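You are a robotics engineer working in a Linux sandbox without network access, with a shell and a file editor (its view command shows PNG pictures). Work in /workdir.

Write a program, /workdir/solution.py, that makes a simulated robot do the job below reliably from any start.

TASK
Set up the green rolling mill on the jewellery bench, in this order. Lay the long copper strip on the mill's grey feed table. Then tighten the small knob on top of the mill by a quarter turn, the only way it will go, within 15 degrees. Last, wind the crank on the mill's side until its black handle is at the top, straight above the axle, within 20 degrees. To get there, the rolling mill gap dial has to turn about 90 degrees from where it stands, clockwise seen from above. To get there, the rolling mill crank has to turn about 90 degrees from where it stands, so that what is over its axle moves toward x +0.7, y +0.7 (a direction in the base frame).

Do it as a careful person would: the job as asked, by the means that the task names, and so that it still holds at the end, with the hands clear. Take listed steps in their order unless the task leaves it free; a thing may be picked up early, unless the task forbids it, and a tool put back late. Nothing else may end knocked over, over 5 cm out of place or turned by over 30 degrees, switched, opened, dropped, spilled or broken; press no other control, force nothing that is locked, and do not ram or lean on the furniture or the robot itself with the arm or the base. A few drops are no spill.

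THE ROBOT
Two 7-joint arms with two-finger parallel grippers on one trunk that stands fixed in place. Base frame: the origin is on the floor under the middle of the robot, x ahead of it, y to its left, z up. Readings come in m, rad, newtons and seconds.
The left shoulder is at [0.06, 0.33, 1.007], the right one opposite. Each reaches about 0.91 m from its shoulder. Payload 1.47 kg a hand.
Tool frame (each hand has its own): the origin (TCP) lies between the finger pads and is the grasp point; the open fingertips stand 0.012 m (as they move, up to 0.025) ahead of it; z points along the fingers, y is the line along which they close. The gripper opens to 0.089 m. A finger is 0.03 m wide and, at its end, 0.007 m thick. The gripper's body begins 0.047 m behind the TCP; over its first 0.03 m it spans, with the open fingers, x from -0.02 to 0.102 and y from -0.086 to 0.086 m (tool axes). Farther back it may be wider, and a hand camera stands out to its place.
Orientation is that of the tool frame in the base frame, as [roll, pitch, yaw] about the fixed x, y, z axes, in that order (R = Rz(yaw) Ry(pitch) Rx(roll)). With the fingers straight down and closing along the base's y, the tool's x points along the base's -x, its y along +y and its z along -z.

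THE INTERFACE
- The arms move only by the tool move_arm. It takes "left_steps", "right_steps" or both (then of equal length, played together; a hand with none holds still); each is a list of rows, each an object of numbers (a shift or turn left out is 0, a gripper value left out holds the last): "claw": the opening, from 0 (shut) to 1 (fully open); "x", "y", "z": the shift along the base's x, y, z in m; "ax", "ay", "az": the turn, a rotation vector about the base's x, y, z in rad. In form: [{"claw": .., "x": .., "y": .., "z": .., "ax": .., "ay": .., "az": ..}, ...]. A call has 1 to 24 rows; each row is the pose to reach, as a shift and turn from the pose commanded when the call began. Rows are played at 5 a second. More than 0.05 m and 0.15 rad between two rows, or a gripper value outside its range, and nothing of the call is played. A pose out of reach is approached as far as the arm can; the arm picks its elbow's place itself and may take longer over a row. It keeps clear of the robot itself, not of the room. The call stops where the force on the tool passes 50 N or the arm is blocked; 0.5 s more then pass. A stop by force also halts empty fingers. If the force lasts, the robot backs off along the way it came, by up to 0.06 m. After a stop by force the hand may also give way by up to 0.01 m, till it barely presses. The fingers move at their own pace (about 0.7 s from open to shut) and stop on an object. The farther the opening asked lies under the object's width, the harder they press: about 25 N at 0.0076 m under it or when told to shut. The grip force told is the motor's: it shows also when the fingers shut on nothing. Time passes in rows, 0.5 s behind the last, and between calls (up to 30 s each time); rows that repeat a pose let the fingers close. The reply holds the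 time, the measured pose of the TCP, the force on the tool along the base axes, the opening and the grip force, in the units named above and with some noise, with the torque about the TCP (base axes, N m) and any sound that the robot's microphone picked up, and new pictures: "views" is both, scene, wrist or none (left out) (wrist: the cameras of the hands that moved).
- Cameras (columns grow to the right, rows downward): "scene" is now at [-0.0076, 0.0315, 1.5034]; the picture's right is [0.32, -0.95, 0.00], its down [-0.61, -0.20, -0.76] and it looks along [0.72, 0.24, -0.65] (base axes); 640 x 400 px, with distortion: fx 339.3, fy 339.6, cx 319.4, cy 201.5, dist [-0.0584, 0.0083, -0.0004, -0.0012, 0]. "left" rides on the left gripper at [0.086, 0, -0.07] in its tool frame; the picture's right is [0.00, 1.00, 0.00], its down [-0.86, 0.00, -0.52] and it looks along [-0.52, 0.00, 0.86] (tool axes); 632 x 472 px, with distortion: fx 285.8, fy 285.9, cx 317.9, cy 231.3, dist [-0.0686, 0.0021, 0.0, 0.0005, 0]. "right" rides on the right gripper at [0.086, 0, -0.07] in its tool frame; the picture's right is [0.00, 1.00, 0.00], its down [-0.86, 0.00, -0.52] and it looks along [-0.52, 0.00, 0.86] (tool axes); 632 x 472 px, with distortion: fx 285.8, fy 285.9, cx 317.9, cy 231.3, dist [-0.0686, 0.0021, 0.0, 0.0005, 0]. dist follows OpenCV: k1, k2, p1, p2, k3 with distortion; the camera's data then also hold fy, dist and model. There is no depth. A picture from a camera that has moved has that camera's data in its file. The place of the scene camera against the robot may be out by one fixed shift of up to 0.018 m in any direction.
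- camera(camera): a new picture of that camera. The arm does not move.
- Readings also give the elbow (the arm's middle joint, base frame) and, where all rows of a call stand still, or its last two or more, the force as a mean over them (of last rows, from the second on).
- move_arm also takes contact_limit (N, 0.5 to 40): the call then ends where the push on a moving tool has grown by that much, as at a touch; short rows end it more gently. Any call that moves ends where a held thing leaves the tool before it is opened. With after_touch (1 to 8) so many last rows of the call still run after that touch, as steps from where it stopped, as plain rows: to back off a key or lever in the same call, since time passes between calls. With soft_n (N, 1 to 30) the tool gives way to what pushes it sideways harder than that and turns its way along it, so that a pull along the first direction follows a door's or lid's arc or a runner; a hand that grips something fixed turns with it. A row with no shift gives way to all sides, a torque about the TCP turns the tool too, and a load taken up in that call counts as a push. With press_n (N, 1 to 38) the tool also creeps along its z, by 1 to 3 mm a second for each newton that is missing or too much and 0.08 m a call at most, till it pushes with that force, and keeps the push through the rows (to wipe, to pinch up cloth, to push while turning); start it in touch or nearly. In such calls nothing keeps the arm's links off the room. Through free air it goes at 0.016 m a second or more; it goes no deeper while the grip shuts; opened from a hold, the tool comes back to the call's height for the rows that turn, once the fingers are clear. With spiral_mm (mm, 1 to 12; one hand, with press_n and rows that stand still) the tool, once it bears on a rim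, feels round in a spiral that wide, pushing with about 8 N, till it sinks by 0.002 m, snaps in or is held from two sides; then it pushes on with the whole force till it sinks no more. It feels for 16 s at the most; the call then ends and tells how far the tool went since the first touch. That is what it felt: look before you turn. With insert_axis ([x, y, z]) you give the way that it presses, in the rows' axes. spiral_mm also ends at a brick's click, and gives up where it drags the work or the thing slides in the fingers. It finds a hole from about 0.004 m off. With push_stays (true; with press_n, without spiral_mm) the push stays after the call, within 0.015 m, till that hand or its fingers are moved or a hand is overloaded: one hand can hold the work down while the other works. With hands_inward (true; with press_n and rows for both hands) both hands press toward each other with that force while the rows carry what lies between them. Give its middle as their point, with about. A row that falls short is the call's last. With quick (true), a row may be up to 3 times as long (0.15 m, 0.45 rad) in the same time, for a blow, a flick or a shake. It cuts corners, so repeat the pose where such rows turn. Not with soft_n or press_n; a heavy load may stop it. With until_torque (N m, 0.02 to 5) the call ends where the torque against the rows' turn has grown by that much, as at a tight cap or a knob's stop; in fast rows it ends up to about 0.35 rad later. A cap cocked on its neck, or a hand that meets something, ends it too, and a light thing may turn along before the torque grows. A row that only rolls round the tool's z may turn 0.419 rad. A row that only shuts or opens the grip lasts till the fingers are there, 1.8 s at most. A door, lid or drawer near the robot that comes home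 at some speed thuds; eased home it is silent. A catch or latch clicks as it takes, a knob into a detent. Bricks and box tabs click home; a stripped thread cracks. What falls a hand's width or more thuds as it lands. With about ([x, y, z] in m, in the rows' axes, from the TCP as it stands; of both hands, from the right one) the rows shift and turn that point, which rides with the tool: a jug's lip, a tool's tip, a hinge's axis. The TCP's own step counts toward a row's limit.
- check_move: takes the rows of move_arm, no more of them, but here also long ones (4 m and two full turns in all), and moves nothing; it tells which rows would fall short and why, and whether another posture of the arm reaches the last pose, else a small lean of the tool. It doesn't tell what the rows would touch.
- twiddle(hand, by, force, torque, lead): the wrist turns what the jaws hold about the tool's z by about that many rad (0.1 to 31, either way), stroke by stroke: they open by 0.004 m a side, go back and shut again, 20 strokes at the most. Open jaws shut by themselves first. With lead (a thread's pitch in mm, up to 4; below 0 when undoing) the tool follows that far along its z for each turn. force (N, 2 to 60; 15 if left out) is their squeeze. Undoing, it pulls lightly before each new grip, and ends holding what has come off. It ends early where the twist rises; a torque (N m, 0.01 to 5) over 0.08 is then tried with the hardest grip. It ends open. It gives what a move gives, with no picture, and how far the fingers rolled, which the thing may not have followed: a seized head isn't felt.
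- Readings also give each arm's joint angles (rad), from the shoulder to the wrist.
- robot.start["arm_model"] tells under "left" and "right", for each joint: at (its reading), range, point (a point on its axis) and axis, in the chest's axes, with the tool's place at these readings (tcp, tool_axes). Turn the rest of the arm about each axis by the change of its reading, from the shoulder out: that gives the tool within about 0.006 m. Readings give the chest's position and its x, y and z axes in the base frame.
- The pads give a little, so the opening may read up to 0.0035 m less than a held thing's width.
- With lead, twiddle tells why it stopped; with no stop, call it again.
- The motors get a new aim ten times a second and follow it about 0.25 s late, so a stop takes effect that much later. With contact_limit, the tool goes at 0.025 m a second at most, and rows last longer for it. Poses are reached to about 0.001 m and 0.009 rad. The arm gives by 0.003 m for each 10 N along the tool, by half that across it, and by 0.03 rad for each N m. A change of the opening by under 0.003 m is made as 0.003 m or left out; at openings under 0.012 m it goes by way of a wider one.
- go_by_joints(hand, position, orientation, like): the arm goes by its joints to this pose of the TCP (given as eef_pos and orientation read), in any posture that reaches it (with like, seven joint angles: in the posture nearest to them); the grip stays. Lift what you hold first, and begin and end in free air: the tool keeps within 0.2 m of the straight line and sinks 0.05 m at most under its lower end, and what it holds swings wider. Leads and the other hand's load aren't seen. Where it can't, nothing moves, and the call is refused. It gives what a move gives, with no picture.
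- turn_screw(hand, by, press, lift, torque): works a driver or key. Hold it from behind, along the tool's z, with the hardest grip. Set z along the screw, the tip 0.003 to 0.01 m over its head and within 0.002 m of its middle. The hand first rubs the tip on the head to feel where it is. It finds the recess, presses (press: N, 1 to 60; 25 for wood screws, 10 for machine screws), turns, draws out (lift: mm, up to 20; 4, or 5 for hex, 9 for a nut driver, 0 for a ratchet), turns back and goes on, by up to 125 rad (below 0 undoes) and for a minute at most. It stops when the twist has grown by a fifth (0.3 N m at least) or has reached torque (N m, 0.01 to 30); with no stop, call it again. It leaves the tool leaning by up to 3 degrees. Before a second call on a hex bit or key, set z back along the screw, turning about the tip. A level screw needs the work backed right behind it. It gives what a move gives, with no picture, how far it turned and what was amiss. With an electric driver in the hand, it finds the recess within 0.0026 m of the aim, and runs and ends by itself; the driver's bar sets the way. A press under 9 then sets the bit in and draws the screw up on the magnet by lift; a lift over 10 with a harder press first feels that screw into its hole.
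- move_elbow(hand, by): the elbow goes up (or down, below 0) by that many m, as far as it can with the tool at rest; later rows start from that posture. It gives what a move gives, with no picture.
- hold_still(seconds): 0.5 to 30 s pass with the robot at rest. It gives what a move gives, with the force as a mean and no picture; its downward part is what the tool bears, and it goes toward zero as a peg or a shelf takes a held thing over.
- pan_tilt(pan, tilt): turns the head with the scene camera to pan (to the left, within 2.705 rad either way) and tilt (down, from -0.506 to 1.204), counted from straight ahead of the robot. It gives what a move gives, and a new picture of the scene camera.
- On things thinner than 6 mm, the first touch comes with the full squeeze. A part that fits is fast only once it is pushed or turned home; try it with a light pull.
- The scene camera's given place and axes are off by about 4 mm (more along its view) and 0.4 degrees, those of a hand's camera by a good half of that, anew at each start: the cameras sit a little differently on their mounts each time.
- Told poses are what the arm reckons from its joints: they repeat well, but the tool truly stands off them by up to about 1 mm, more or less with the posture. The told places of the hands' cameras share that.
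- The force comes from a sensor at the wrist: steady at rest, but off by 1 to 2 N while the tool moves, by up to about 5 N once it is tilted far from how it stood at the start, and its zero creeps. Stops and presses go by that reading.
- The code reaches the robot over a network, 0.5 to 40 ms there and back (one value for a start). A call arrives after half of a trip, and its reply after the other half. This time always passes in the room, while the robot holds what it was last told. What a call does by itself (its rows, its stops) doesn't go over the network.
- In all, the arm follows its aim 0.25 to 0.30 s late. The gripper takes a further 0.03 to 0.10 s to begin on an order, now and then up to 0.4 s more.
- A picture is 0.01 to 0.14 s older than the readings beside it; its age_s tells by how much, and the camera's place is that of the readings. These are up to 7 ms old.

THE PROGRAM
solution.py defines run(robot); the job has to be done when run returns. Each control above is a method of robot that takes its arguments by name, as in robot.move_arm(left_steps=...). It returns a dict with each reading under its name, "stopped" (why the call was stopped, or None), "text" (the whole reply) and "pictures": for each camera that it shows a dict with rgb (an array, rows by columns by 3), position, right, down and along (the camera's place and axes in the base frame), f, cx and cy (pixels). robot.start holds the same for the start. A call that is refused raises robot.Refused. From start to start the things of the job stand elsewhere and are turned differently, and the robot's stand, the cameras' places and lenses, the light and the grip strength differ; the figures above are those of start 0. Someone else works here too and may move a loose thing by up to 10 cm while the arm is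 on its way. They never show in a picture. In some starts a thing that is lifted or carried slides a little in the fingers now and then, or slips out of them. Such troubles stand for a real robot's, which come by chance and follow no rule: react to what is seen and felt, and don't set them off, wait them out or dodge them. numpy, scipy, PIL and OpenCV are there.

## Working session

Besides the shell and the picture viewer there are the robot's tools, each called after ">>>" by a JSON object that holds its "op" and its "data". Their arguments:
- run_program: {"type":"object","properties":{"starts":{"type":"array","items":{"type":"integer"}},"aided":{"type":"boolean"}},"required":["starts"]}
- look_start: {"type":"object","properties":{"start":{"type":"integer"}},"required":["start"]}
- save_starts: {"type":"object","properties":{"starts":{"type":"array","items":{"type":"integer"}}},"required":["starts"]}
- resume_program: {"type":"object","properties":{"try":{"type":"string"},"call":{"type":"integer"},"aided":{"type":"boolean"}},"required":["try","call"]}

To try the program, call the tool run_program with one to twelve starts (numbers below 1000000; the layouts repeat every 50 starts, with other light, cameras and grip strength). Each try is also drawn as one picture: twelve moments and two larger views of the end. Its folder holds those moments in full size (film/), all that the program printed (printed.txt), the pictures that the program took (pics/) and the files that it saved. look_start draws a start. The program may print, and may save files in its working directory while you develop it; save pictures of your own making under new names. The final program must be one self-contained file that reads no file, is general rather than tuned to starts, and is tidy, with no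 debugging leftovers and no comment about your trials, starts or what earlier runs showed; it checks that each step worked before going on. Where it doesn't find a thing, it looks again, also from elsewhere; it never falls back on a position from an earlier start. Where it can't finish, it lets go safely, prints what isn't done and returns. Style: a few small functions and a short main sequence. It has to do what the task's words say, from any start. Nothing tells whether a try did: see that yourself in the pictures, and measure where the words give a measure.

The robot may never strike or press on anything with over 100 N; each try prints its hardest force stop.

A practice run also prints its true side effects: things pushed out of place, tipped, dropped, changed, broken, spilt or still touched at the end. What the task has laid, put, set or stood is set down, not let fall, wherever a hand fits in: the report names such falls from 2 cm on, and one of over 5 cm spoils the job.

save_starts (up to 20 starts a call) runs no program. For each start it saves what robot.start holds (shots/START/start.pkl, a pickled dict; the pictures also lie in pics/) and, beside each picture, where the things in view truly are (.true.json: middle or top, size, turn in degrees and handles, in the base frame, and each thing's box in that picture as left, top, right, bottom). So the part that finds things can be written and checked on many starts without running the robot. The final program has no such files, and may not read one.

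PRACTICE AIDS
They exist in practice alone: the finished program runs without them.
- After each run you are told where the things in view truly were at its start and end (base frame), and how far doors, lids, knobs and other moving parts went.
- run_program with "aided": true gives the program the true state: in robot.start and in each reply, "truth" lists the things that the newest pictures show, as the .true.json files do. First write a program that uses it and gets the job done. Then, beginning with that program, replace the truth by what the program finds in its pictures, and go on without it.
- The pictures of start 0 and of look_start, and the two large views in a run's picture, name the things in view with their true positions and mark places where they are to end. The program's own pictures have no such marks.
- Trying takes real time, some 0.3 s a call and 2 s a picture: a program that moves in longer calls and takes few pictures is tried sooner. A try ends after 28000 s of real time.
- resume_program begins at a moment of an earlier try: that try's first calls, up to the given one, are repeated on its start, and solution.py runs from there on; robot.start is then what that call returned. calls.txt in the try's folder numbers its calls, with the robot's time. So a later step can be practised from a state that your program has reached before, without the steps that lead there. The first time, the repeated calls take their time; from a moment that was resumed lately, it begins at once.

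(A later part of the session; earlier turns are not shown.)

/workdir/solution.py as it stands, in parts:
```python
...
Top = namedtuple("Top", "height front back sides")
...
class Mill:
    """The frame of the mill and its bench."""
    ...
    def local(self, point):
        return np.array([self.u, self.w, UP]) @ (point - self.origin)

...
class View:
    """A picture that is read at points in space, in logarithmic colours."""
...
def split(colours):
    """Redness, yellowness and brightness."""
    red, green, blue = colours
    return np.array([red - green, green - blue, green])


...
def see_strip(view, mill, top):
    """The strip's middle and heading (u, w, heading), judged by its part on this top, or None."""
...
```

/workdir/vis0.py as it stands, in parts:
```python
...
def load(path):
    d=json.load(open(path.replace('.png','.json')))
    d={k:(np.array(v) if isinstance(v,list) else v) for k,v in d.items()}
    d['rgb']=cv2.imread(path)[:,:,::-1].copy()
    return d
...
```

>>> {"op": "run_program", "data": {"starts": [36,37,38,39,40,41,42,43,44,45,46,47], "aided": false}}

```text
start 36: the program ran to its end; ended at 248 s after 152 calls; force stops 0; side effects: none; picture: runs/037_start36/film.png
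truly, at the start (base frame, m): copper strip middle [0.245, 0.618, 0.861], turned 42.0 degrees; rolling mill feed table top [0.611, 0.229, 0.945], turned -45.0 degrees; rolling mill gap dial middle [0.658, 0.276, 1.047], turned to 0.0 degrees (shut 0.0, open 210.0); rolling mill crank middle [0.733, 0.157, 0.922], turned to 90.0 degrees (shut 0.0, open 360.0)
truly, at the end (base frame, m): copper strip middle [0.61, 0.227, 0.946], turned -45.0 degrees; rolling mill feed table top [0.611, 0.229, 0.945], turned -45.0 degrees; rolling mill gap dial middle [0.658, 0.276, 1.047], turned to 89.3 degrees (shut 0.0, open 210.0); rolling mill crank middle [0.754, 0.178, 0.953], turned to 178.6 degrees (shut 0.0, open 360.0); thread tension dial middle [0.206, -0.843, 0.998], turned to 90.0 degrees (shut 0.0, open 180.0); sewing machine start button middle [0.21, -0.847, 0.95], slid to -0.0 (shut 0.0, open 0.002); steel bench block middle [0.382, 0.707, 0.875], turned -45.0 degrees; nylon jaw pliers middle [0.428, 0.449, 0.865], turned 57.0 degrees
truly, parts that move: rolling mill gap dial turns from 0 (shut) to 210 (open) degrees: 0 at the start, 0 to 89.7 on the way, 89.3 at the end; rolling mill crank turns from 0 (shut) to 360 (open) degrees: 90 at the start, 89.9 to 178.6 on the way, 178.6 at the end; upper roller bearings slides from 0 (shut) to 1 (open) mm: -0.2 at the start, -0.2 to 0.1 on the way, 0.1 at the end; upper mill roller turns from 0 (shut) to 360 (open) degrees: 30 at the start, 30 to 59.5 on the way, 59.5 at the end; lower mill roller turns from 0 (shut) to 360 (open) degrees: -30 at the start, -59.5 to -30 on the way, -59.5 at the end; nylon jaw pliers jaw turns from 0 (shut) to 24 (open) degrees: 0 at the start, 0 to 0 on the way, 0 at the end;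 bangle drawer slides from 0 (shut) to 332 (open) mm: 0 at the start, 0 to 0 on the way, 0 at the end; work lamp switch slides from 0 (shut) to 2 (open) mm: -0 at the start, -0 to -0 on the way, -0 at the end

start 37: the program ran to its end; ended at 344 s after 208 calls; force stops 0; side effects: none; picture: runs/037_start37/film.png
truly, at the start (base frame, m): copper strip middle [0.406, 0.503, 0.861], turned -145.0 degrees; rolling mill feed table top [0.646, 0.194, 0.945], turned -45.0 degrees; rolling mill gap dial middle [0.693, 0.24, 1.047], turned to 0.0 degrees (shut 0.0, open 210.0); rolling mill crank middle [0.768, 0.122, 0.922], turned to 90.0 degrees (shut 0.0, open 360.0)
truly, at the end (base frame, m): copper strip middle [0.643, 0.189, 0.946], turned 134.0 degrees; rolling mill feed table top [0.646, 0.194, 0.945], turned -45.0 degrees; rolling mill gap dial middle [0.693, 0.24, 1.047], turned to 89.8 degrees (shut 0.0, open 210.0); rolling mill crank middle [0.789, 0.143, 0.953], turned to 178.2 degrees (shut 0.0, open 360.0); thread tension dial middle [0.241, -0.878, 0.998], turned to 90.0 degrees (shut 0.0, open 180.0); steel bench block middle [0.417, 0.672, 0.875], turned -45.0 degrees; chasing hammer middle [0.163, 0.767, 0.873], turned 133.0 degrees; sewing machine start button middle [0.246, -0.882, 0.95], slid to -0.0 (shut 0.0, open 0.002)
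truly, parts that move: rolling mill gap dial turns from 0 (shut) to 210 (open) degrees: 0 at the start, 0 to 89.8 on the way, 89.8 at the end; rolling mill crank turns from 0 (shut) to 360 (open) degrees: 90 at the start, 89.9 to 178.2 on the way, 178.2 at the end; upper roller bearings slides from 0 (shut) to 1 (open) mm: -0.2 at the start, -0.2 to 0.1 on the way, 0.1 at the end; upper mill roller turns from 0 (shut) to 360 (open) degrees: 30 at the start, 30 to 59.4 on the way, 59.4 at the end; lower mill roller turns from 0 (shut) to 360 (open) degrees: -30 at the start, -59.4 to -30 on the way, -59.4 at the end; nylon jaw pliers jaw turns from 0 (shut) to 24 (open) degrees: 0 at the start, 0 to 0 on the way, 0 at the end; bangle drawer slides from 0 (shut) to 332 (open) mm: 0 at the start, 0 to 0 on the way, 0 at the end; work lamp switch slides from 0 (shut) to 2 (open) mm: -0 at the start, -0 to -0 on the way, -0 at the end

start 38: the program ran to its end; ended at 214 s after 136 calls; force stops 0; side effects: none; picture: runs/037_start38/film.png
truly, at the start (base frame, m): copper strip middle [0.265, 0.438, 0.861], turned 86.0 degrees; rolling mill feed table top [0.576, 0.194, 0.945], turned -45.0 degrees; rolling mill gap dial middle [0.622, 0.24, 1.047], turned to 0.0 degrees (shut 0.0, open 210.0); rolling mill crank middle [0.698, 0.121, 0.922], turned to 90.0 degrees (shut 0.0, open 360.0)
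truly, at the end (base frame, m): copper strip middle [0.573, 0.191, 0.946], turned 137.0 degrees; rolling mill feed table top [0.576, 0.194, 0.945], turned -45.0 degrees; rolling mill gap dial middle [0.622, 0.24, 1.047], turned to 88.3 degrees (shut 0.0, open 210.0); rolling mill crank middle [0.719, 0.143, 0.953], turned to 179.0 degrees (shut 0.0, open 360.0); steel bench block middle [0.347, 0.672, 0.875], turned -45.0 degrees; thread tension dial middle [0.171, -0.878, 0.998], turned to 90.0 degrees (shut 0.0, open 180.0); brass blank middle [0.41, 0.594, 0.861], turned 45.0 degrees; nylon jaw pliers middle [0.392, 0.413, 0.865], turned 57.0 degrees; resin pendant middle [0.446, 0.53, 0.863], turned -45.0 degrees
truly, parts that move: rolling mill gap dial turns from 0 (shut) to 210 (open) degrees: 0 at the start, 0 to 88.3 on the way, 88.3 at the end; rolling mill crank turns from 0 (shut) to 360 (open) degrees: 90 at the start, 89.8 to 179 on the way, 179 at the end; upper roller bearings slides from 0 (shut) to 1 (open) mm: -0.2 at the start, -0.2 to 0.1 on the way, 0.1 at the end; upper mill roller turns from 0 (shut) to 360 (open) degrees: 30 at the start, 29.9 to 59.7 on the way, 59.7 at the end; lower mill roller turns from 0 (shut) to 360 (open) degrees: -30 at the start, -59.7 to -29.9 on the way, -59.7 at the end; nylon jaw pliers jaw turns from 0 (shut) to 24 (open) degrees: 0 at the start, 0 to 0 on the way, 0 at the end; bangle drawer slides from 0 (shut) to 332 (open) mm: 0 at the start, 0 to 0 on the way, 0 at the end; work lamp switch slides from 0 (shut) to 2 (open) mm: -0 at the start, -0 to -0 on the way, -0 at the end

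start 39: the program ran to its end; ended at 301 s after 175 calls; force stops 0; side effects: none; picture: runs/037_start39/film.png
truly, at the start (base frame, m): copper strip middle [0.624, 0.215, 0.861], turned 175.0 degrees; rolling mill feed table top [0.544, -0.32, 0.945], turned -90.0 degrees; rolling mill gap dial middle [0.61, -0.32, 1.047], turned to 0.0 degrees (shut 0.0, open 210.0); rolling mill crank middle [0.579, -0.457, 0.922], turned to 90.0 degrees (shut 0.0, open 360.0)
truly, at the end (base frame, m): copper strip middle [0.541, -0.319, 0.946], turned 89.0 degrees; rolling mill feed table top [0.544, -0.32, 0.945], turned -90.0 degrees; rolling mill gap dial middle [0.61, -0.32, 1.047], turned to 90.4 degrees (shut 0.0, open 210.0); rolling mill crank middle [0.609, -0.457, 0.953], turned to 177.4 degrees (shut 0.0, open 360.0)
truly, parts that move: rolling mill gap dial turns from 0 (shut) to 210 (open) degrees: 0 at the start, 0 to 90.4 on the way, 90.4 at the end; rolling mill crank turns from 0 (shut) to 360 (open) degrees: 90 at the start, 89.9 to 177.4 on the way, 177.4 at the end; upper roller bearings slides from 0 (shut) to 1 (open) mm: -0.2 at the start, -0.2 to 0.1 on the way, 0.1 at the end; upper mill roller turns from 0 (shut) to 360 (open) degrees: 30 at the start, 30 to 59.1 on the way, 59.1 at the end; lower mill roller turns from 0 (shut) to 360 (open) degrees: -30 at the start, -59.1 to -30 on the way, -59.1 at the end; nylon jaw pliers jaw turns from 0 (shut) to 24 (open) degrees: 0 at the start, 0 to 0 on the way, 0 at the end; bangle drawer slides from 0 (shut) to 332 (open) mm: 0 at the start, 0 to 0 on the way, 0 at the end; work lamp switch slides from 0 (shut) to 2 (open) mm: -0 at the start, -0 to -0 on the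 way, -0 at the end

start 40: the program ran to its end; ended at 223 s after 138 calls; force stops 0; side effects: none; picture: runs/037_start40/film.png
truly, at the start (base frame, m): copper strip middle [0.62, 0.076, 0.861], turned -129.0 degrees; rolling mill feed table top [0.544, -0.32, 0.945], turned -90.0 degrees; rolling mill gap dial middle [0.61, -0.32, 1.047], turned to 0.0 degrees (shut 0.0, open 210.0); rolling mill crank middle [0.579, -0.457, 0.922], turned to 90.0 degrees (shut 0.0, open 360.0); upper mill roller middle [0.61, -0.32, 0.968], turned to 30.0 degrees (shut 0.0, open 360.0)
truly, at the end (base frame, m): copper strip middle [0.541, -0.319, 0.946], turned -91.0 degrees; rolling mill feed table top [0.544, -0.32, 0.945], turned -90.0 degrees; rolling mill gap dial middle [0.61, -0.32, 1.047], turned to 88.3 degrees (shut 0.0, open 210.0); rolling mill crank middle [0.608, -0.457, 0.953], turned to 177.1 degrees (shut 0.0, open 360.0)
truly, parts that move: rolling mill gap dial turns from 0 (shut) to 210 (open) degrees: 0 at the start, 0 to 88.3 on the way, 88.3 at the end; rolling mill crank turns from 0 (shut) to 360 (open) degrees: 90 at the start, 89.9 to 177.1 on the way, 177.1 at the end; upper mill roller turns from 0 (shut) to 360 (open) degrees: 30 at the start, 30 to 59 on the way, 59 at the end; upper roller bearings slides from 0 (shut) to 1 (open) mm: -0.2 at the start, -0.2 to 0.1 on the way, 0.1 at the end; lower mill roller turns from 0 (shut) to 360 (open) degrees: -30 at the start, -59 to -30 on the way, -59 at the end; nylon jaw pliers jaw turns from 0 (shut) to 24 (open) degrees: 0 at the start, 0 to 0 on the way, 0 at the end; bangle drawer slides from 0 (shut) to 332 (open) mm: 0 at the start, 0 to 0 on the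 way, 0 at the end; work lamp switch slides from 0 (shut) to 2 (open) mm: -0 at the start, -0 to -0 on the way, -0 at the end

start 41: the program ran to its end; ended at 197 s after 128 calls; force stops 0; side effects: none; picture: runs/037_start41/film.png
truly, at the start (base frame, m): copper strip middle [0.225, 0.564, 0.861], turned 172.0 degrees; rolling mill feed table top [0.611, 0.229, 0.945], turned -45.0 degrees; rolling mill gap dial middle [0.658, 0.276, 1.047], turned to 0.0 degrees (shut 0.0, open 210.0); rolling mill crank middle [0.733, 0.157, 0.922], turned to 90.0 degrees (shut 0.0, open 360.0)
truly, at the end (base frame, m): copper strip middle [0.609, 0.225, 0.946], turned 130.0 degrees; rolling mill feed table top [0.611, 0.229, 0.945], turned -45.0 degrees; rolling mill gap dial middle [0.658, 0.276, 1.047], turned to 89.7 degrees (shut 0.0, open 210.0); rolling mill crank middle [0.755, 0.178, 0.953], turned to 179.5 degrees (shut 0.0, open 360.0); thread tension dial middle [0.206, -0.843, 0.998], turned to 90.0 degrees (shut 0.0, open 180.0); sewing machine start button middle [0.21, -0.847, 0.95], slid to -0.0 (shut 0.0, open 0.002); steel bench block middle [0.382, 0.707, 0.875], turned -45.0 degrees; nylon jaw pliers middle [0.428, 0.449, 0.865], turned 57.0 degrees
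truly, parts that move: rolling mill gap dial turns from 0 (shut) to 210 (open) degrees: 0 at the start, 0 to 89.7 on the way, 89.7 at the end; rolling mill crank turns from 0 (shut) to 360 (open) degrees: 90 at the start, 90 to 179.5 on the way, 179.5 at the end; upper roller bearings slides from 0 (shut) to 1 (open) mm: -0.2 at the start, -0.2 to 0.1 on the way, 0.1 at the end; upper mill roller turns from 0 (shut) to 360 (open) degrees: 30 at the start, 30 to 59.8 on the way, 59.8 at the end; lower mill roller turns from 0 (shut) to 360 (open) degrees: -30 at the start, -59.8 to -30 on the way, -59.8 at the end; nylon jaw pliers jaw turns from 0 (shut) to 24 (open) degrees: 0 at the start, 0 to 0 on the way, 0 at the end; bangle drawer slides from 0 (shut) to 332 (open) mm: 0 at the start, 0 to 0 on the way, 0 at the end; coil winder crank turns from 0 (shut) to 360 (open) degrees: -0 at the start, -0 to -0 on the way, -0 at the end

start 42: the program ran to its end; ended at 222 s after 142 calls; force stops 0; side effects: none; picture: runs/037_start42/film.png
truly, at the start (base frame, m): copper strip middle [0.22, 0.497, 0.861], turned -97.0 degrees; rolling mill feed table top [0.576, 0.194, 0.945], turned -45.0 degrees; rolling mill gap dial middle [0.622, 0.24, 1.047], turned to 0.0 degrees (shut 0.0, open 210.0); rolling mill crank middle [0.698, 0.121, 0.922], turned to 90.0 degrees (shut 0.0, open 360.0)
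truly, at the end (base frame, m): copper strip middle [0.572, 0.19, 0.946], turned -46.0 degrees; rolling mill feed table top [0.576, 0.194, 0.945], turned -45.0 degrees; rolling mill gap dial middle [0.622, 0.24, 1.047], turned to 90.1 degrees (shut 0.0, open 210.0); rolling mill crank middle [0.719, 0.142, 0.953], turned to 177.9 degrees (shut 0.0, open 360.0); steel bench block middle [0.347, 0.672, 0.875], turned -45.0 degrees; thread tension dial middle [0.171, -0.878, 0.998], turned to 90.0 degrees (shut 0.0, open 180.0); brass blank middle [0.41, 0.594, 0.861], turned 45.0 degrees; nylon jaw pliers middle [0.392, 0.413, 0.865], turned 57.0 degrees; resin pendant middle [0.446, 0.53, 0.863], turned -45.0 degrees
truly, parts that move: rolling mill gap dial turns from 0 (shut) to 210 (open) degrees: 0 at the start, 0 to 90.1 on the way, 90.1 at the end; rolling mill crank turns from 0 (shut) to 360 (open) degrees: 90 at the start, 89.7 to 177.9 on the way, 177.9 at the end; upper roller bearings slides from 0 (shut) to 1 (open) mm: -0.2 at the start, -0.2 to 0.1 on the way, 0.1 at the end; upper mill roller turns from 0 (shut) to 360 (open) degrees: 30 at the start, 29.9 to 59.3 on the way, 59.3 at the end; lower mill roller turns from 0 (shut) to 360 (open) degrees: -30 at the start, -59.3 to -29.9 on the way, -59.3 at the end; nylon jaw pliers jaw turns from 0 (shut) to 24 (open) degrees: 0 at the start, 0 to 0 on the way, 0 at the end; bangle drawer slides from 0 (shut) to 332 (open) mm: 0 at the start, 0 to 0 on the way, 0 at the end; work lamp switch slides from 0 (shut) to 2 (open) mm: -0 at the start, -0 to -0 on the way, -0 at the end

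start 43: the program ran to its end; ended at 206 s after 138 calls; force stops 0; side effects: none; picture: runs/037_start43/film.png
truly, at the start (base frame, m): copper strip middle [0.288, 0.564, 0.861], turned -171.0 degrees; rolling mill feed table top [0.576, 0.194, 0.945], turned -45.0 degrees; rolling mill gap dial middle [0.622, 0.24, 1.047], turned to 0.0 degrees (shut 0.0, open 210.0); rolling mill crank middle [0.698, 0.121, 0.922], turned to 90.0 degrees (shut 0.0, open 360.0)
truly, at the end (base frame, m): copper strip middle [0.573, 0.189, 0.946], turned 136.0 degrees; rolling mill feed table top [0.576, 0.194, 0.945], turned -45.0 degrees; rolling mill gap dial middle [0.622, 0.24, 1.047], turned to 89.9 degrees (shut 0.0, open 210.0); rolling mill crank middle [0.719, 0.143, 0.953], turned to 179.1 degrees (shut 0.0, open 360.0); steel bench block middle [0.347, 0.672, 0.875], turned -45.0 degrees; thread tension dial middle [0.171, -0.878, 0.998], turned to 90.0 degrees (shut 0.0, open 180.0); brass blank middle [0.41, 0.594, 0.861], turned 45.0 degrees; nylon jaw pliers middle [0.392, 0.413, 0.865], turned 57.0 degrees; resin pendant middle [0.446, 0.53, 0.863], turned -45.0 degrees
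truly, parts that move: rolling mill gap dial turns from 0 (shut) to 210 (open) degrees: 0 at the start, 0 to 90.2 on the way, 89.9 at the end; rolling mill crank turns from 0 (shut) to 360 (open) degrees: 90 at the start, 89.7 to 179.1 on the way, 179.1 at the end; upper roller bearings slides from 0 (shut) to 1 (open) mm: -0.2 at the start, -0.2 to 0.1 on the way, 0.1 at the end; upper mill roller turns from 0 (shut) to 360 (open) degrees: 30 at the start, 29.9 to 59.7 on the way, 59.7 at the end; lower mill roller turns from 0 (shut) to 360 (open) degrees: -30 at the start, -59.7 to -29.9 on the way, -59.7 at the end; nylon jaw pliers jaw turns from 0 (shut) to 24 (open) degrees: 0 at the start, 0 to 0 on the way, 0 at the end; work lamp switch slides from 0 (shut) to 2 (open) mm: -0 at the start, -0 to -0 on the way, -0 at the end; bangle drawer slides from 0 (shut) to 332 (open) mm: 0 at the start, 0 to 0 on the way, 0 at the end

start 44: the program ran to its end; ended at 213 s after 134 calls; force stops 0; side effects: none; picture: runs/037_start44/film.png
truly, at the start (base frame, m): copper strip middle [0.415, 0.604, 0.861], turned -16.0 degrees; rolling mill feed table top [0.646, 0.264, 0.945], turned -45.0 degrees; rolling mill gap dial middle [0.693, 0.311, 1.047], turned to 0.0 degrees (shut 0.0, open 210.0); rolling mill crank middle [0.768, 0.192, 0.922], turned to 90.0 degrees (shut 0.0, open 360.0)
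truly, at the end (base frame, m): copper strip middle [0.643, 0.26, 0.946], turned -47.0 degrees; rolling mill feed table top [0.646, 0.264, 0.945], turned -45.0 degrees; rolling mill gap dial middle [0.693, 0.311, 1.047], turned to 89.8 degrees (shut 0.0, open 210.0); rolling mill crank middle [0.789, 0.213, 0.953], turned to 178.4 degrees (shut 0.0, open 360.0); thread tension dial middle [0.241, -0.807, 0.998], turned to 90.0 degrees (shut 0.0, open 180.0); sewing machine start button middle [0.246, -0.811, 0.95], slid to -0.0 (shut 0.0, open 0.002)
truly, parts that move: rolling mill gap dial turns from 0 (shut) to 210 (open) degrees: 0 at the start, 0 to 89.8 on the way, 89.8 at the end; rolling mill crank turns from 0 (shut) to 360 (open) degrees: 90 at the start, 89.8 to 178.4 on the way, 178.4 at the end; upper roller bearings slides from 0 (shut) to 1 (open) mm: -0.2 at the start, -0.2 to 0.1 on the way, 0.1 at the end; upper mill roller turns from 0 (shut) to 360 (open) degrees: 30 at the start, 29.9 to 59.5 on the way, 59.5 at the end; lower mill roller turns from 0 (shut) to 360 (open) degrees: -30 at the start, -59.5 to -29.9 on the way, -59.5 at the end; nylon jaw pliers jaw turns from 0 (shut) to 24 (open) degrees: 0 at the start, 0 to 0 on the way, 0 at the end; bangle drawer slides from 0 (shut) to 332 (open) mm: 0 at the start, 0 to 0 on the way, 0 at the end; work lamp switch slides from 0 (shut) to 2 (open) mm: -0 at the start, -0 to -0 on the way, -0 at the end

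start 45: the program ran to its end; ended at 244 s after 151 calls; force stops 0; side effects: none; picture: runs/037_start45/film.png
truly, at the start (base frame, m): copper strip middle [0.175, 0.54, 0.861], turned -139.0 degrees; rolling mill feed table top [0.576, 0.194, 0.945], turned -45.0 degrees; rolling mill gap dial middle [0.622, 0.24, 1.047], turned to 0.0 degrees (shut 0.0, open 210.0); rolling mill crank middle [0.698, 0.121, 0.922], turned to 90.0 degrees (shut 0.0, open 360.0)
truly, at the end (base frame, m): copper strip middle [0.575, 0.191, 0.946], turned 129.0 degrees; rolling mill feed table top [0.576, 0.194, 0.945], turned -45.0 degrees; rolling mill gap dial middle [0.622, 0.24, 1.047], turned to 90.0 degrees (shut 0.0, open 210.0); rolling mill crank middle [0.719, 0.143, 0.953], turned to 179.1 degrees (shut 0.0, open 360.0); steel bench block middle [0.347, 0.672, 0.875], turned -45.0 degrees; thread tension dial middle [0.171, -0.878, 0.998], turned to 90.0 degrees (shut 0.0, open 180.0); brass blank middle [0.41, 0.594, 0.861], turned 45.0 degrees; nylon jaw pliers middle [0.392, 0.413, 0.865], turned 57.0 degrees; resin pendant middle [0.446, 0.53, 0.863], turned -45.0 degrees
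truly, parts that move: rolling mill gap dial turns from 0 (shut) to 210 (open) degrees: 0 at the start, 0 to 90 on the way, 90 at the end; rolling mill crank turns from 0 (shut) to 360 (open) degrees: 90 at the start, 90 to 179.1 on the way, 179.1 at the end; upper roller bearings slides from 0 (shut) to 1 (open) mm: -0.2 at the start, -0.2 to 0.1 on the way, 0.1 at the end; upper mill roller turns from 0 (shut) to 360 (open) degrees: 30 at the start, 30 to 59.7 on the way, 59.7 at the end; lower mill roller turns from 0 (shut) to 360 (open) degrees: -30 at the start, -59.7 to -30 on the way, -59.7 at the end; nylon jaw pliers jaw turns from 0 (shut) to 24 (open) degrees: 0 at the start, 0 to 0 on the way, 0 at the end; bangle drawer slides from 0 (shut) to 332 (open) mm: 0 at the start, 0 to 0 on the way, 0 at the end; work lamp switch slides from 0 (shut) to 2 (open) mm: -0 at the start, -0 to -0 on the way, -0 at the end

start 46: the program ran to its end; ended at 214 s after 139 calls; force stops 0; side effects: none; picture: runs/037_start46/film.png
truly, at the start (base frame, m): copper strip middle [0.485, 0.269, 0.861], turned -86.0 degrees; rolling mill feed table top [0.494, -0.27, 0.945], turned -90.0 degrees; rolling mill gap dial middle [0.56, -0.27, 1.047], turned to 0.0 degrees (shut 0.0, open 210.0); rolling mill crank middle [0.529, -0.407, 0.922], turned to 90.0 degrees (shut 0.0, open 360.0)
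truly, at the end (base frame, m): copper strip middle [0.492, -0.269, 0.946], turned -89.0 degrees; rolling mill feed table top [0.494, -0.27, 0.945], turned -90.0 degrees; rolling mill gap dial middle [0.56, -0.27, 1.047], turned to 90.1 degrees (shut 0.0, open 210.0); rolling mill crank middle [0.559, -0.407, 0.953], turned to 178.0 degrees (shut 0.0, open 360.0)
truly, parts that move: rolling mill gap dial turns from 0 (shut) to 210 (open) degrees: 0 at the start, 0 to 90.1 on the way, 90.1 at the end; rolling mill crank turns from 0 (shut) to 360 (open) degrees: 90 at the start, 89.8 to 178 on the way, 178 at the end; upper roller bearings slides from 0 (shut) to 1 (open) mm: -0.2 at the start, -0.2 to 0.1 on the way, 0.1 at the end; upper mill roller turns from 0 (shut) to 360 (open) degrees: 30 at the start, 29.9 to 59.3 on the way, 59.3 at the end; lower mill roller turns from 0 (shut) to 360 (open) degrees: -30 at the start, -59.3 to -29.9 on the way, -59.3 at the end; nylon jaw pliers jaw turns from 0 (shut) to 24 (open) degrees: 0 at the start, 0 to 0 on the way, 0 at the end; bangle drawer slides from 0 (shut) to 332 (open) mm: 0 at the start, 0 to 0 on the way, 0 at the end; coil winder crank turns from 0 (shut) to 360 (open) degrees: -0 at the start, -0 to -0 on the way, -0 at the end

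start 47: the program ran to its end; ended at 232 s after 145 calls; force stops 0; side effects: none; picture: runs/037_start47/film.png
truly, at the start (base frame, m): copper strip middle [0.219, 0.606, 0.861], turned -100.0 degrees; rolling mill feed table top [0.576, 0.194, 0.945], turned -45.0 degrees; rolling mill gap dial middle [0.622, 0.24, 1.047], turned to 0.0 degrees (shut 0.0, open 210.0); rolling mill crank middle [0.698, 0.121, 0.922], turned to 90.0 degrees (shut 0.0, open 360.0)
truly, at the end (base frame, m): copper strip middle [0.574, 0.19, 0.946], turned -44.0 degrees; rolling mill feed table top [0.576, 0.194, 0.945], turned -45.0 degrees; rolling mill gap dial middle [0.622, 0.24, 1.047], turned to 90.5 degrees (shut 0.0, open 210.0); rolling mill crank middle [0.719, 0.143, 0.953], turned to 178.8 degrees (shut 0.0, open 360.0); steel bench block middle [0.347, 0.672, 0.875], turned -45.0 degrees; thread tension dial middle [0.171, -0.878, 0.998], turned to 90.0 degrees (shut 0.0, open 180.0); brass blank middle [0.41, 0.594, 0.861], turned 45.0 degrees; nylon jaw pliers middle [0.392, 0.413, 0.865], turned 57.0 degrees; resin pendant middle [0.446, 0.53, 0.863], turned -45.0 degrees
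truly, parts that move: rolling mill gap dial turns from 0 (shut) to 210 (open) degrees: 0 at the start, 0 to 90.5 on the way, 90.5 at the end; rolling mill crank turns from 0 (shut) to 360 (open) degrees: 90 at the start, 89.9 to 178.8 on the way, 178.8 at the end; upper roller bearings slides from 0 (shut) to 1 (open) mm: -0.2 at the start, -0.2 to 0.1 on the way, 0.1 at the end; upper mill roller turns from 0 (shut) to 360 (open) degrees: 30 at the start, 30 to 59.6 on the way, 59.6 at the end; lower mill roller turns from 0 (shut) to 360 (open) degrees: -30 at the start, -59.6 to -30 on the way, -59.6 at the end; nylon jaw pliers jaw turns from 0 (shut) to 24 (open) degrees: 0 at the start, 0 to 0 on the way, 0 at the end; work lamp switch slides from 0 (shut) to 2 (open) mm: -0 at the start, -0 to -0 on the way, -0 at the end; bangle drawer slides from 0 (shut) to 332 (open) mm: 0 at the start, 0 to 0 on the way, 0 at the end
```

```bash
cd /workdir && cmp solution.py runs/037_start47/solution.py && echo same && wc -c runs/037_*/printed.txt | tail -1 && python3 - <<'E'
import glob
from PIL import Image
fs=[sorted(glob.glob(d+'/film/*.png'))[-1] for d in sorted(glob.glob('runs/037_*'))]
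out=Image.new('RGB',(4*400,3*250))
for i,f in enumerate(fs): out.paste(Image.open(f).convert('RGB').resize((400,250)),(i%4*400,i//4*250))
out.save('v/ends.png')
E
```

```text
same
0 total
```

View /workdir/v/ends.png

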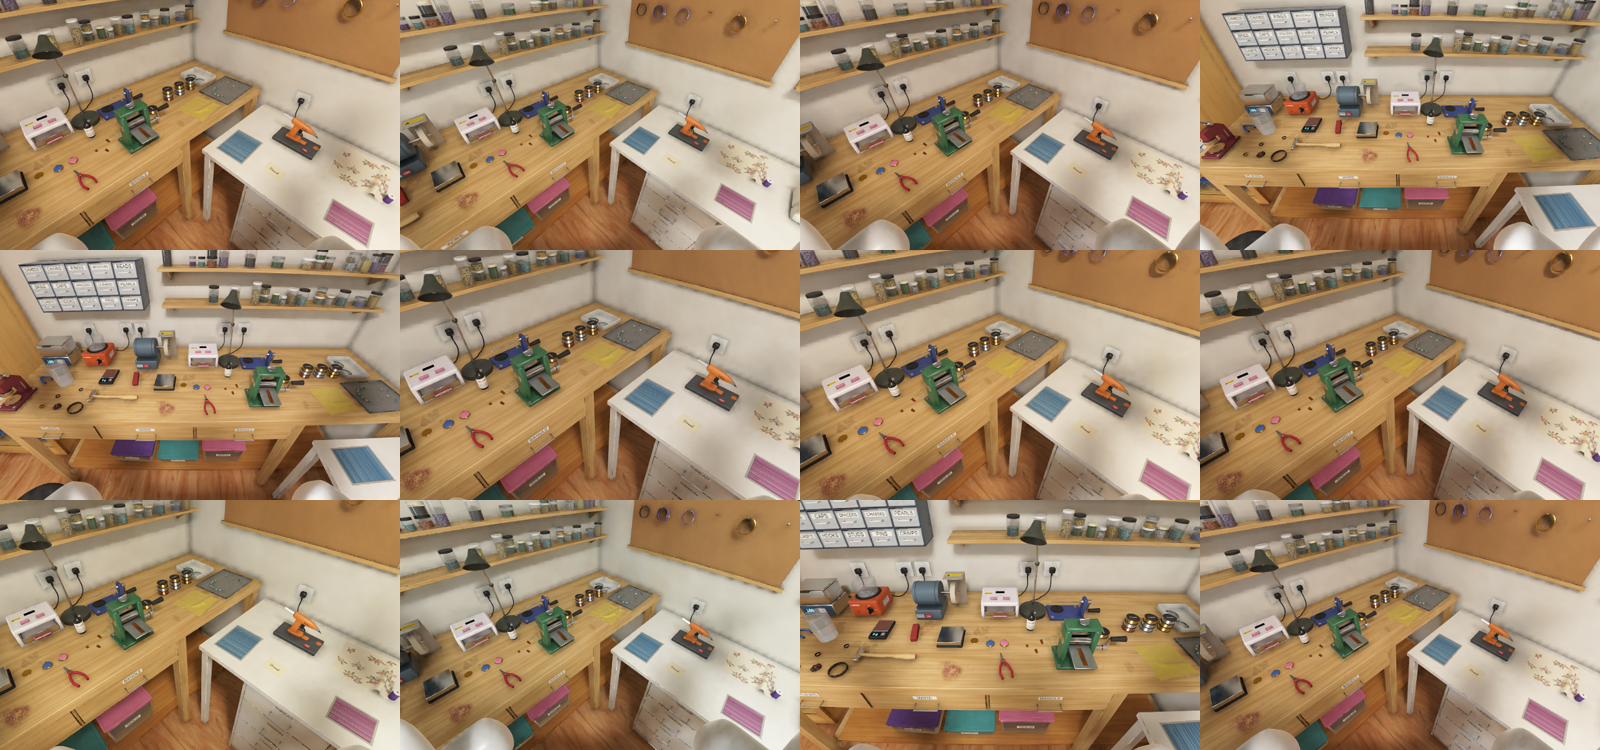

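>>> {"op": "run_program", "data": {"starts": [48,49], "aided": false}}

```text
start 48: the program ran to its end; ended at 246 s after 150 calls; force stops 0; side effects: none; picture: runs/038_start48/film.png
truly, at the start (base frame, m): copper strip middle [0.257, 0.544, 0.861], turned 77.0 degrees; rolling mill feed table top [0.646, 0.194, 0.945], turned -45.0 degrees; rolling mill gap dial middle [0.693, 0.24, 1.047], turned to 0.0 degrees (shut 0.0, open 210.0); rolling mill crank middle [0.768, 0.121, 0.922], turned to 90.0 degrees (shut 0.0, open 360.0)
truly, at the end (base frame, m): copper strip middle [0.645, 0.191, 0.946], turned 137.0 degrees; rolling mill feed table top [0.646, 0.194, 0.945], turned -45.0 degrees; rolling mill gap dial middle [0.693, 0.24, 1.047], turned to 89.8 degrees (shut 0.0, open 210.0); rolling mill crank middle [0.789, 0.143, 0.953], turned to 178.3 degrees (shut 0.0, open 360.0); thread tension dial middle [0.241, -0.878, 0.998], turned to 90.0 degrees (shut 0.0, open 180.0); steel bench block middle [0.417, 0.672, 0.875], turned -45.0 degrees; chasing hammer middle [0.163, 0.767, 0.873], turned 133.0 degrees; sewing machine start button middle [0.246, -0.882, 0.95], slid to -0.0 (shut 0.0, open 0.002)
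truly, parts that move: rolling mill gap dial turns from 0 (shut) to 210 (open) degrees: 0 at the start, 0 to 89.8 on the way, 89.8 at the end; rolling mill crank turns from 0 (shut) to 360 (open) degrees: 90 at the start, 89.9 to 178.3 on the way, 178.3 at the end; upper roller bearings slides from 0 (shut) to 1 (open) mm: -0.2 at the start, -0.2 to 0.1 on the way, 0.1 at the end; upper mill roller turns from 0 (shut) to 360 (open) degrees: 30 at the start, 30 to 59.4 on the way, 59.4 at the end; lower mill roller turns from 0 (shut) to 360 (open) degrees: -30 at the start, -59.4 to -30 on the way, -59.4 at the end; nylon jaw pliers jaw turns from 0 (shut) to 24 (open) degrees: 0 at the start, 0 to 0 on the way, 0 at the end; bangle drawer slides from 0 (shut) to 332 (open) mm: 0 at the start, 0 to 0 on the way, 0 at the end; work lamp switch slides from 0 (shut) to 2 (open) mm: -0 at the start, -0 to -0 on the way, -0 at the end

start 49: the program ran to its end; ended at 228 s after 144 calls; force stops 0; side effects: none; picture: runs/038_start49/film.png
truly, at the start (base frame, m): copper strip middle [0.147, 0.546, 0.861], turned -105.0 degrees; rolling mill feed table top [0.576, 0.194, 0.945], turned -45.0 degrees; rolling mill gap dial middle [0.622, 0.24, 1.047], turned to 0.0 degrees (shut 0.0, open 210.0); rolling mill crank middle [0.698, 0.121, 0.922], turned to 90.0 degrees (shut 0.0, open 360.0)
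truly, at the end (base frame, m): copper strip middle [0.573, 0.191, 0.946], turned -43.0 degrees; rolling mill feed table top [0.576, 0.194, 0.945], turned -45.0 degrees; rolling mill gap dial middle [0.622, 0.24, 1.047], turned to 89.7 degrees (shut 0.0, open 210.0); rolling mill crank middle [0.719, 0.143, 0.953], turned to 180.1 degrees (shut 0.0, open 360.0); steel bench block middle [0.347, 0.672, 0.875], turned -45.0 degrees; thread tension dial middle [0.171, -0.878, 0.998], turned to 90.0 degrees (shut 0.0, open 180.0); brass blank middle [0.41, 0.594, 0.861], turned 45.0 degrees; nylon jaw pliers middle [0.392, 0.413, 0.865], turned 57.0 degrees; resin pendant middle [0.446, 0.53, 0.863], turned -45.0 degrees
truly, parts that move: rolling mill gap dial turns from 0 (shut) to 210 (open) degrees: 0 at the start, 0 to 89.8 on the way, 89.7 at the end; rolling mill crank turns from 0 (shut) to 360 (open) degrees: 90 at the start, 90 to 180.1 on the way, 180.1 at the end; upper roller bearings slides from 0 (shut) to 1 (open) mm: -0.2 at the start, -0.2 to 0.1 on the way, 0.1 at the end; upper mill roller turns from 0 (shut) to 360 (open) degrees: 30 at the start, 30 to 60 on the way, 60 at the end; lower mill roller turns from 0 (shut) to 360 (open) degrees: -30 at the start, -60 to -30 on the way, -60 at the end; nylon jaw pliers jaw turns from 0 (shut) to 24 (open) degrees: 0 at the start, 0 to 0 on the way, 0 at the end; bangle drawer slides from 0 (shut) to 332 (open) mm: 0 at the start, 0 to 0 on the way, 0 at the end; work lamp switch slides from 0 (shut) to 2 (open) mm: -0 at the start, -0 to -0 on the way, -0 at the end
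```

```bash
cd /workdir && cat > t17.py <<'E'
import glob, numpy as np, json
import solution as S
from vis0 import load
for d,m in (('runs/037_start37',S.Mill(0.693,0.24,np.pi/4)),('runs/037_start39',S.Mill(0.61,-0.32,0))):
    T=[l.split()[1] for l in open(d+'/calls.txt') if 'camera' in l]
    fs=[f for f in sorted(glob.glob(d+'/pics/*t.png')) if '000_' not in f]
    print(d)
    for t,f in list(zip(T,fs))[3:]:
        v=S.View(load(f));c=m.local(v.position)
        top=S.Top(0.,-0.1395,0.2,(0.,0.8)) if c[0]>0.1 else S.TABLE
        s=S.see_strip(v,m,top)
        print('  ',t,'bench' if c[0]>0.1 else 'mill',f'cam h {c[2]:.2f}',None if s is None else (round(s[0]*1000),round(s[1]*1000),round(np.degrees(s[2]))))
E
timeout 400 python3 t17.py 2>&1 | grep -v Warn; cmp solution.py runs/038_start49/solution.py && echo same
```

```text
runs/037_start37
   17.9 mill cam h 0.28 None
   20.6 mill cam h 0.29 None
   25.8 bench cam h 0.33 (389, -15, 80)
   28.9 bench cam h 0.18 (390, -15, 80)
   38.6 bench cam h 0.09 None
   43.8 bench cam h 0.18 (390, -15, 80)
   53.5 bench cam h 0.09 None
   60.6 bench cam h 0.18 (355, -64, 36)
   69.3 bench cam h 0.09 None
   73.2 bench cam h 0.18 (355, -64, 34)
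   82.0 bench cam h 0.09 None
   88.5 bench cam h 0.18 (333, -76, 0)
   97.1 bench cam h 0.10 None
   100.7 bench cam h 0.18 (333, -76, 0)
   108.7 bench cam h 0.10 None
   115.2 bench cam h 0.18 (331, -122, 0)
   123.4 bench cam h 0.10 (330, -122, 0)
   128.8 bench cam h 0.18 (331, -126, 0)
   144.3 bench cam h 0.33 (350, -43, 0)
   160.5 mill cam h 0.28 None
   163.2 mill cam h 0.29 None
   168.5 bench cam h 0.33 (349, -42, 0)
   171.6 bench cam h 0.18 (350, -42, 0)
   179.7 bench cam h 0.09 (349, -41, 0)
   185.6 bench cam h 0.18 (330, -70, 0)
   193.7 bench cam h 0.10 None
   200.0 bench cam h 0.18 (329, -116, 0)
   207.8 bench cam h 0.10 None
   211.4 bench cam h 0.18 (328, -116, 0)
   219.8 bench cam h 0.10 None
   225.1 bench cam h 0.18 (329, -126, 0)
   240.6 bench cam h 0.33 (329, -126, 0)
   270.0 mill cam h 0.28 (0, -106, 0)
   276.6 mill cam h 0.17 (0, -106, 0)
   282.7 mill cam h 0.28 (0, -70, 0)
   287.4 mill cam h 0.36 None
   289.9 mill cam h 0.36 None
   305.9 mill cam h 0.36 None
   308.3 mill cam h 0.35 None
   309.6 mill cam h 0.35 (-1, -72, 0)
   333.8 mill cam h 0.35 None
   335.2 mill cam h 0.35 (-1, -71, 0)
   339.3 mill cam h 0.28 (0, -70, 0)
runs/037_start39
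   18.3 mill cam h 0.28 None
   21.8 mill cam h 0.29 None
   30.5 bench cam h 0.33 (532, 20, 86)
   34.4 bench cam h 0.18 (533, 19, 86)
   44.3 bench cam h 0.09 (596, 33, 86)
   49.5 bench cam h 0.18 (590, 37, 86)
   51.8 bench cam h 0.18 (590, 37, 86)
   62.1 bench cam h 0.09 None
   67.7 bench cam h 0.18 (590, 37, 86)
   77.7 bench cam h 0.09 None
   85.5 bench cam h 0.18 (550, -57, 32)
   94.1 bench cam h 0.09 None
   98.2 bench cam h 0.18 (550, -57, 32)
   106.9 bench cam h 0.09 None
   115.8 bench cam h 0.18 (350, -63, -2)
   118.2 bench cam h 0.18 (350, -62, -2)
   126.5 bench cam h 0.10 (350, -62, -2)
   132.7 bench cam h 0.18 (349, -116, -2)
   141.1 bench cam h 0.09 (349, -122, 0)
   147.6 bench cam h 0.18 (324, -88, -2)
   156.3 bench cam h 0.10 (324, -87, -2)
   162.2 bench cam h 0.18 (323, -120, -2)
   170.4 bench cam h 0.10 (324, -120, -4)
   175.7 bench cam h 0.18 (324, -124, -2)
   190.3 bench cam h 0.33 (330, -128, -2)
   222.0 mill cam h 0.28 (-5, -112, 0)
   229.1 mill cam h 0.17 (-4, -111, 0)
   235.2 mill cam h 0.28 (-5, -70, -2)
   239.6 mill cam h 0.36 None
   242.7 mill cam h 0.36 None
   259.8 mill cam h 0.36 None
   262.9 mill cam h 0.35 None
   264.1 mill cam h 0.35 (0, -63, -2)
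   289.8 mill cam h 0.35 None
   291.2 mill cam h 0.35 (0, -63, -2)
   295.1 mill cam h 0.28 (-5, -71, -2)
same
```

View /workdir/runs/037_start37/film.png

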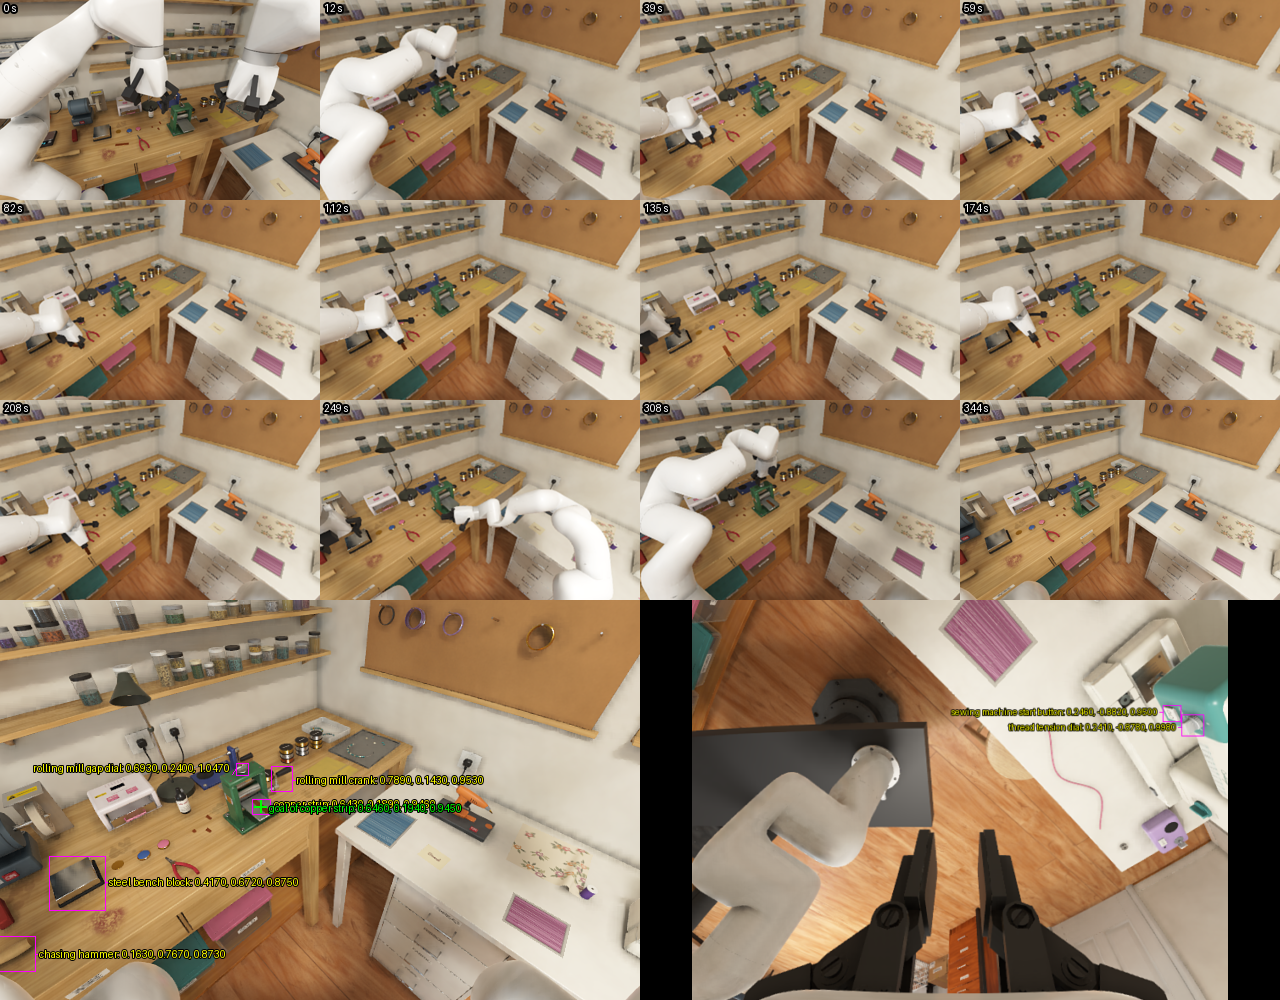

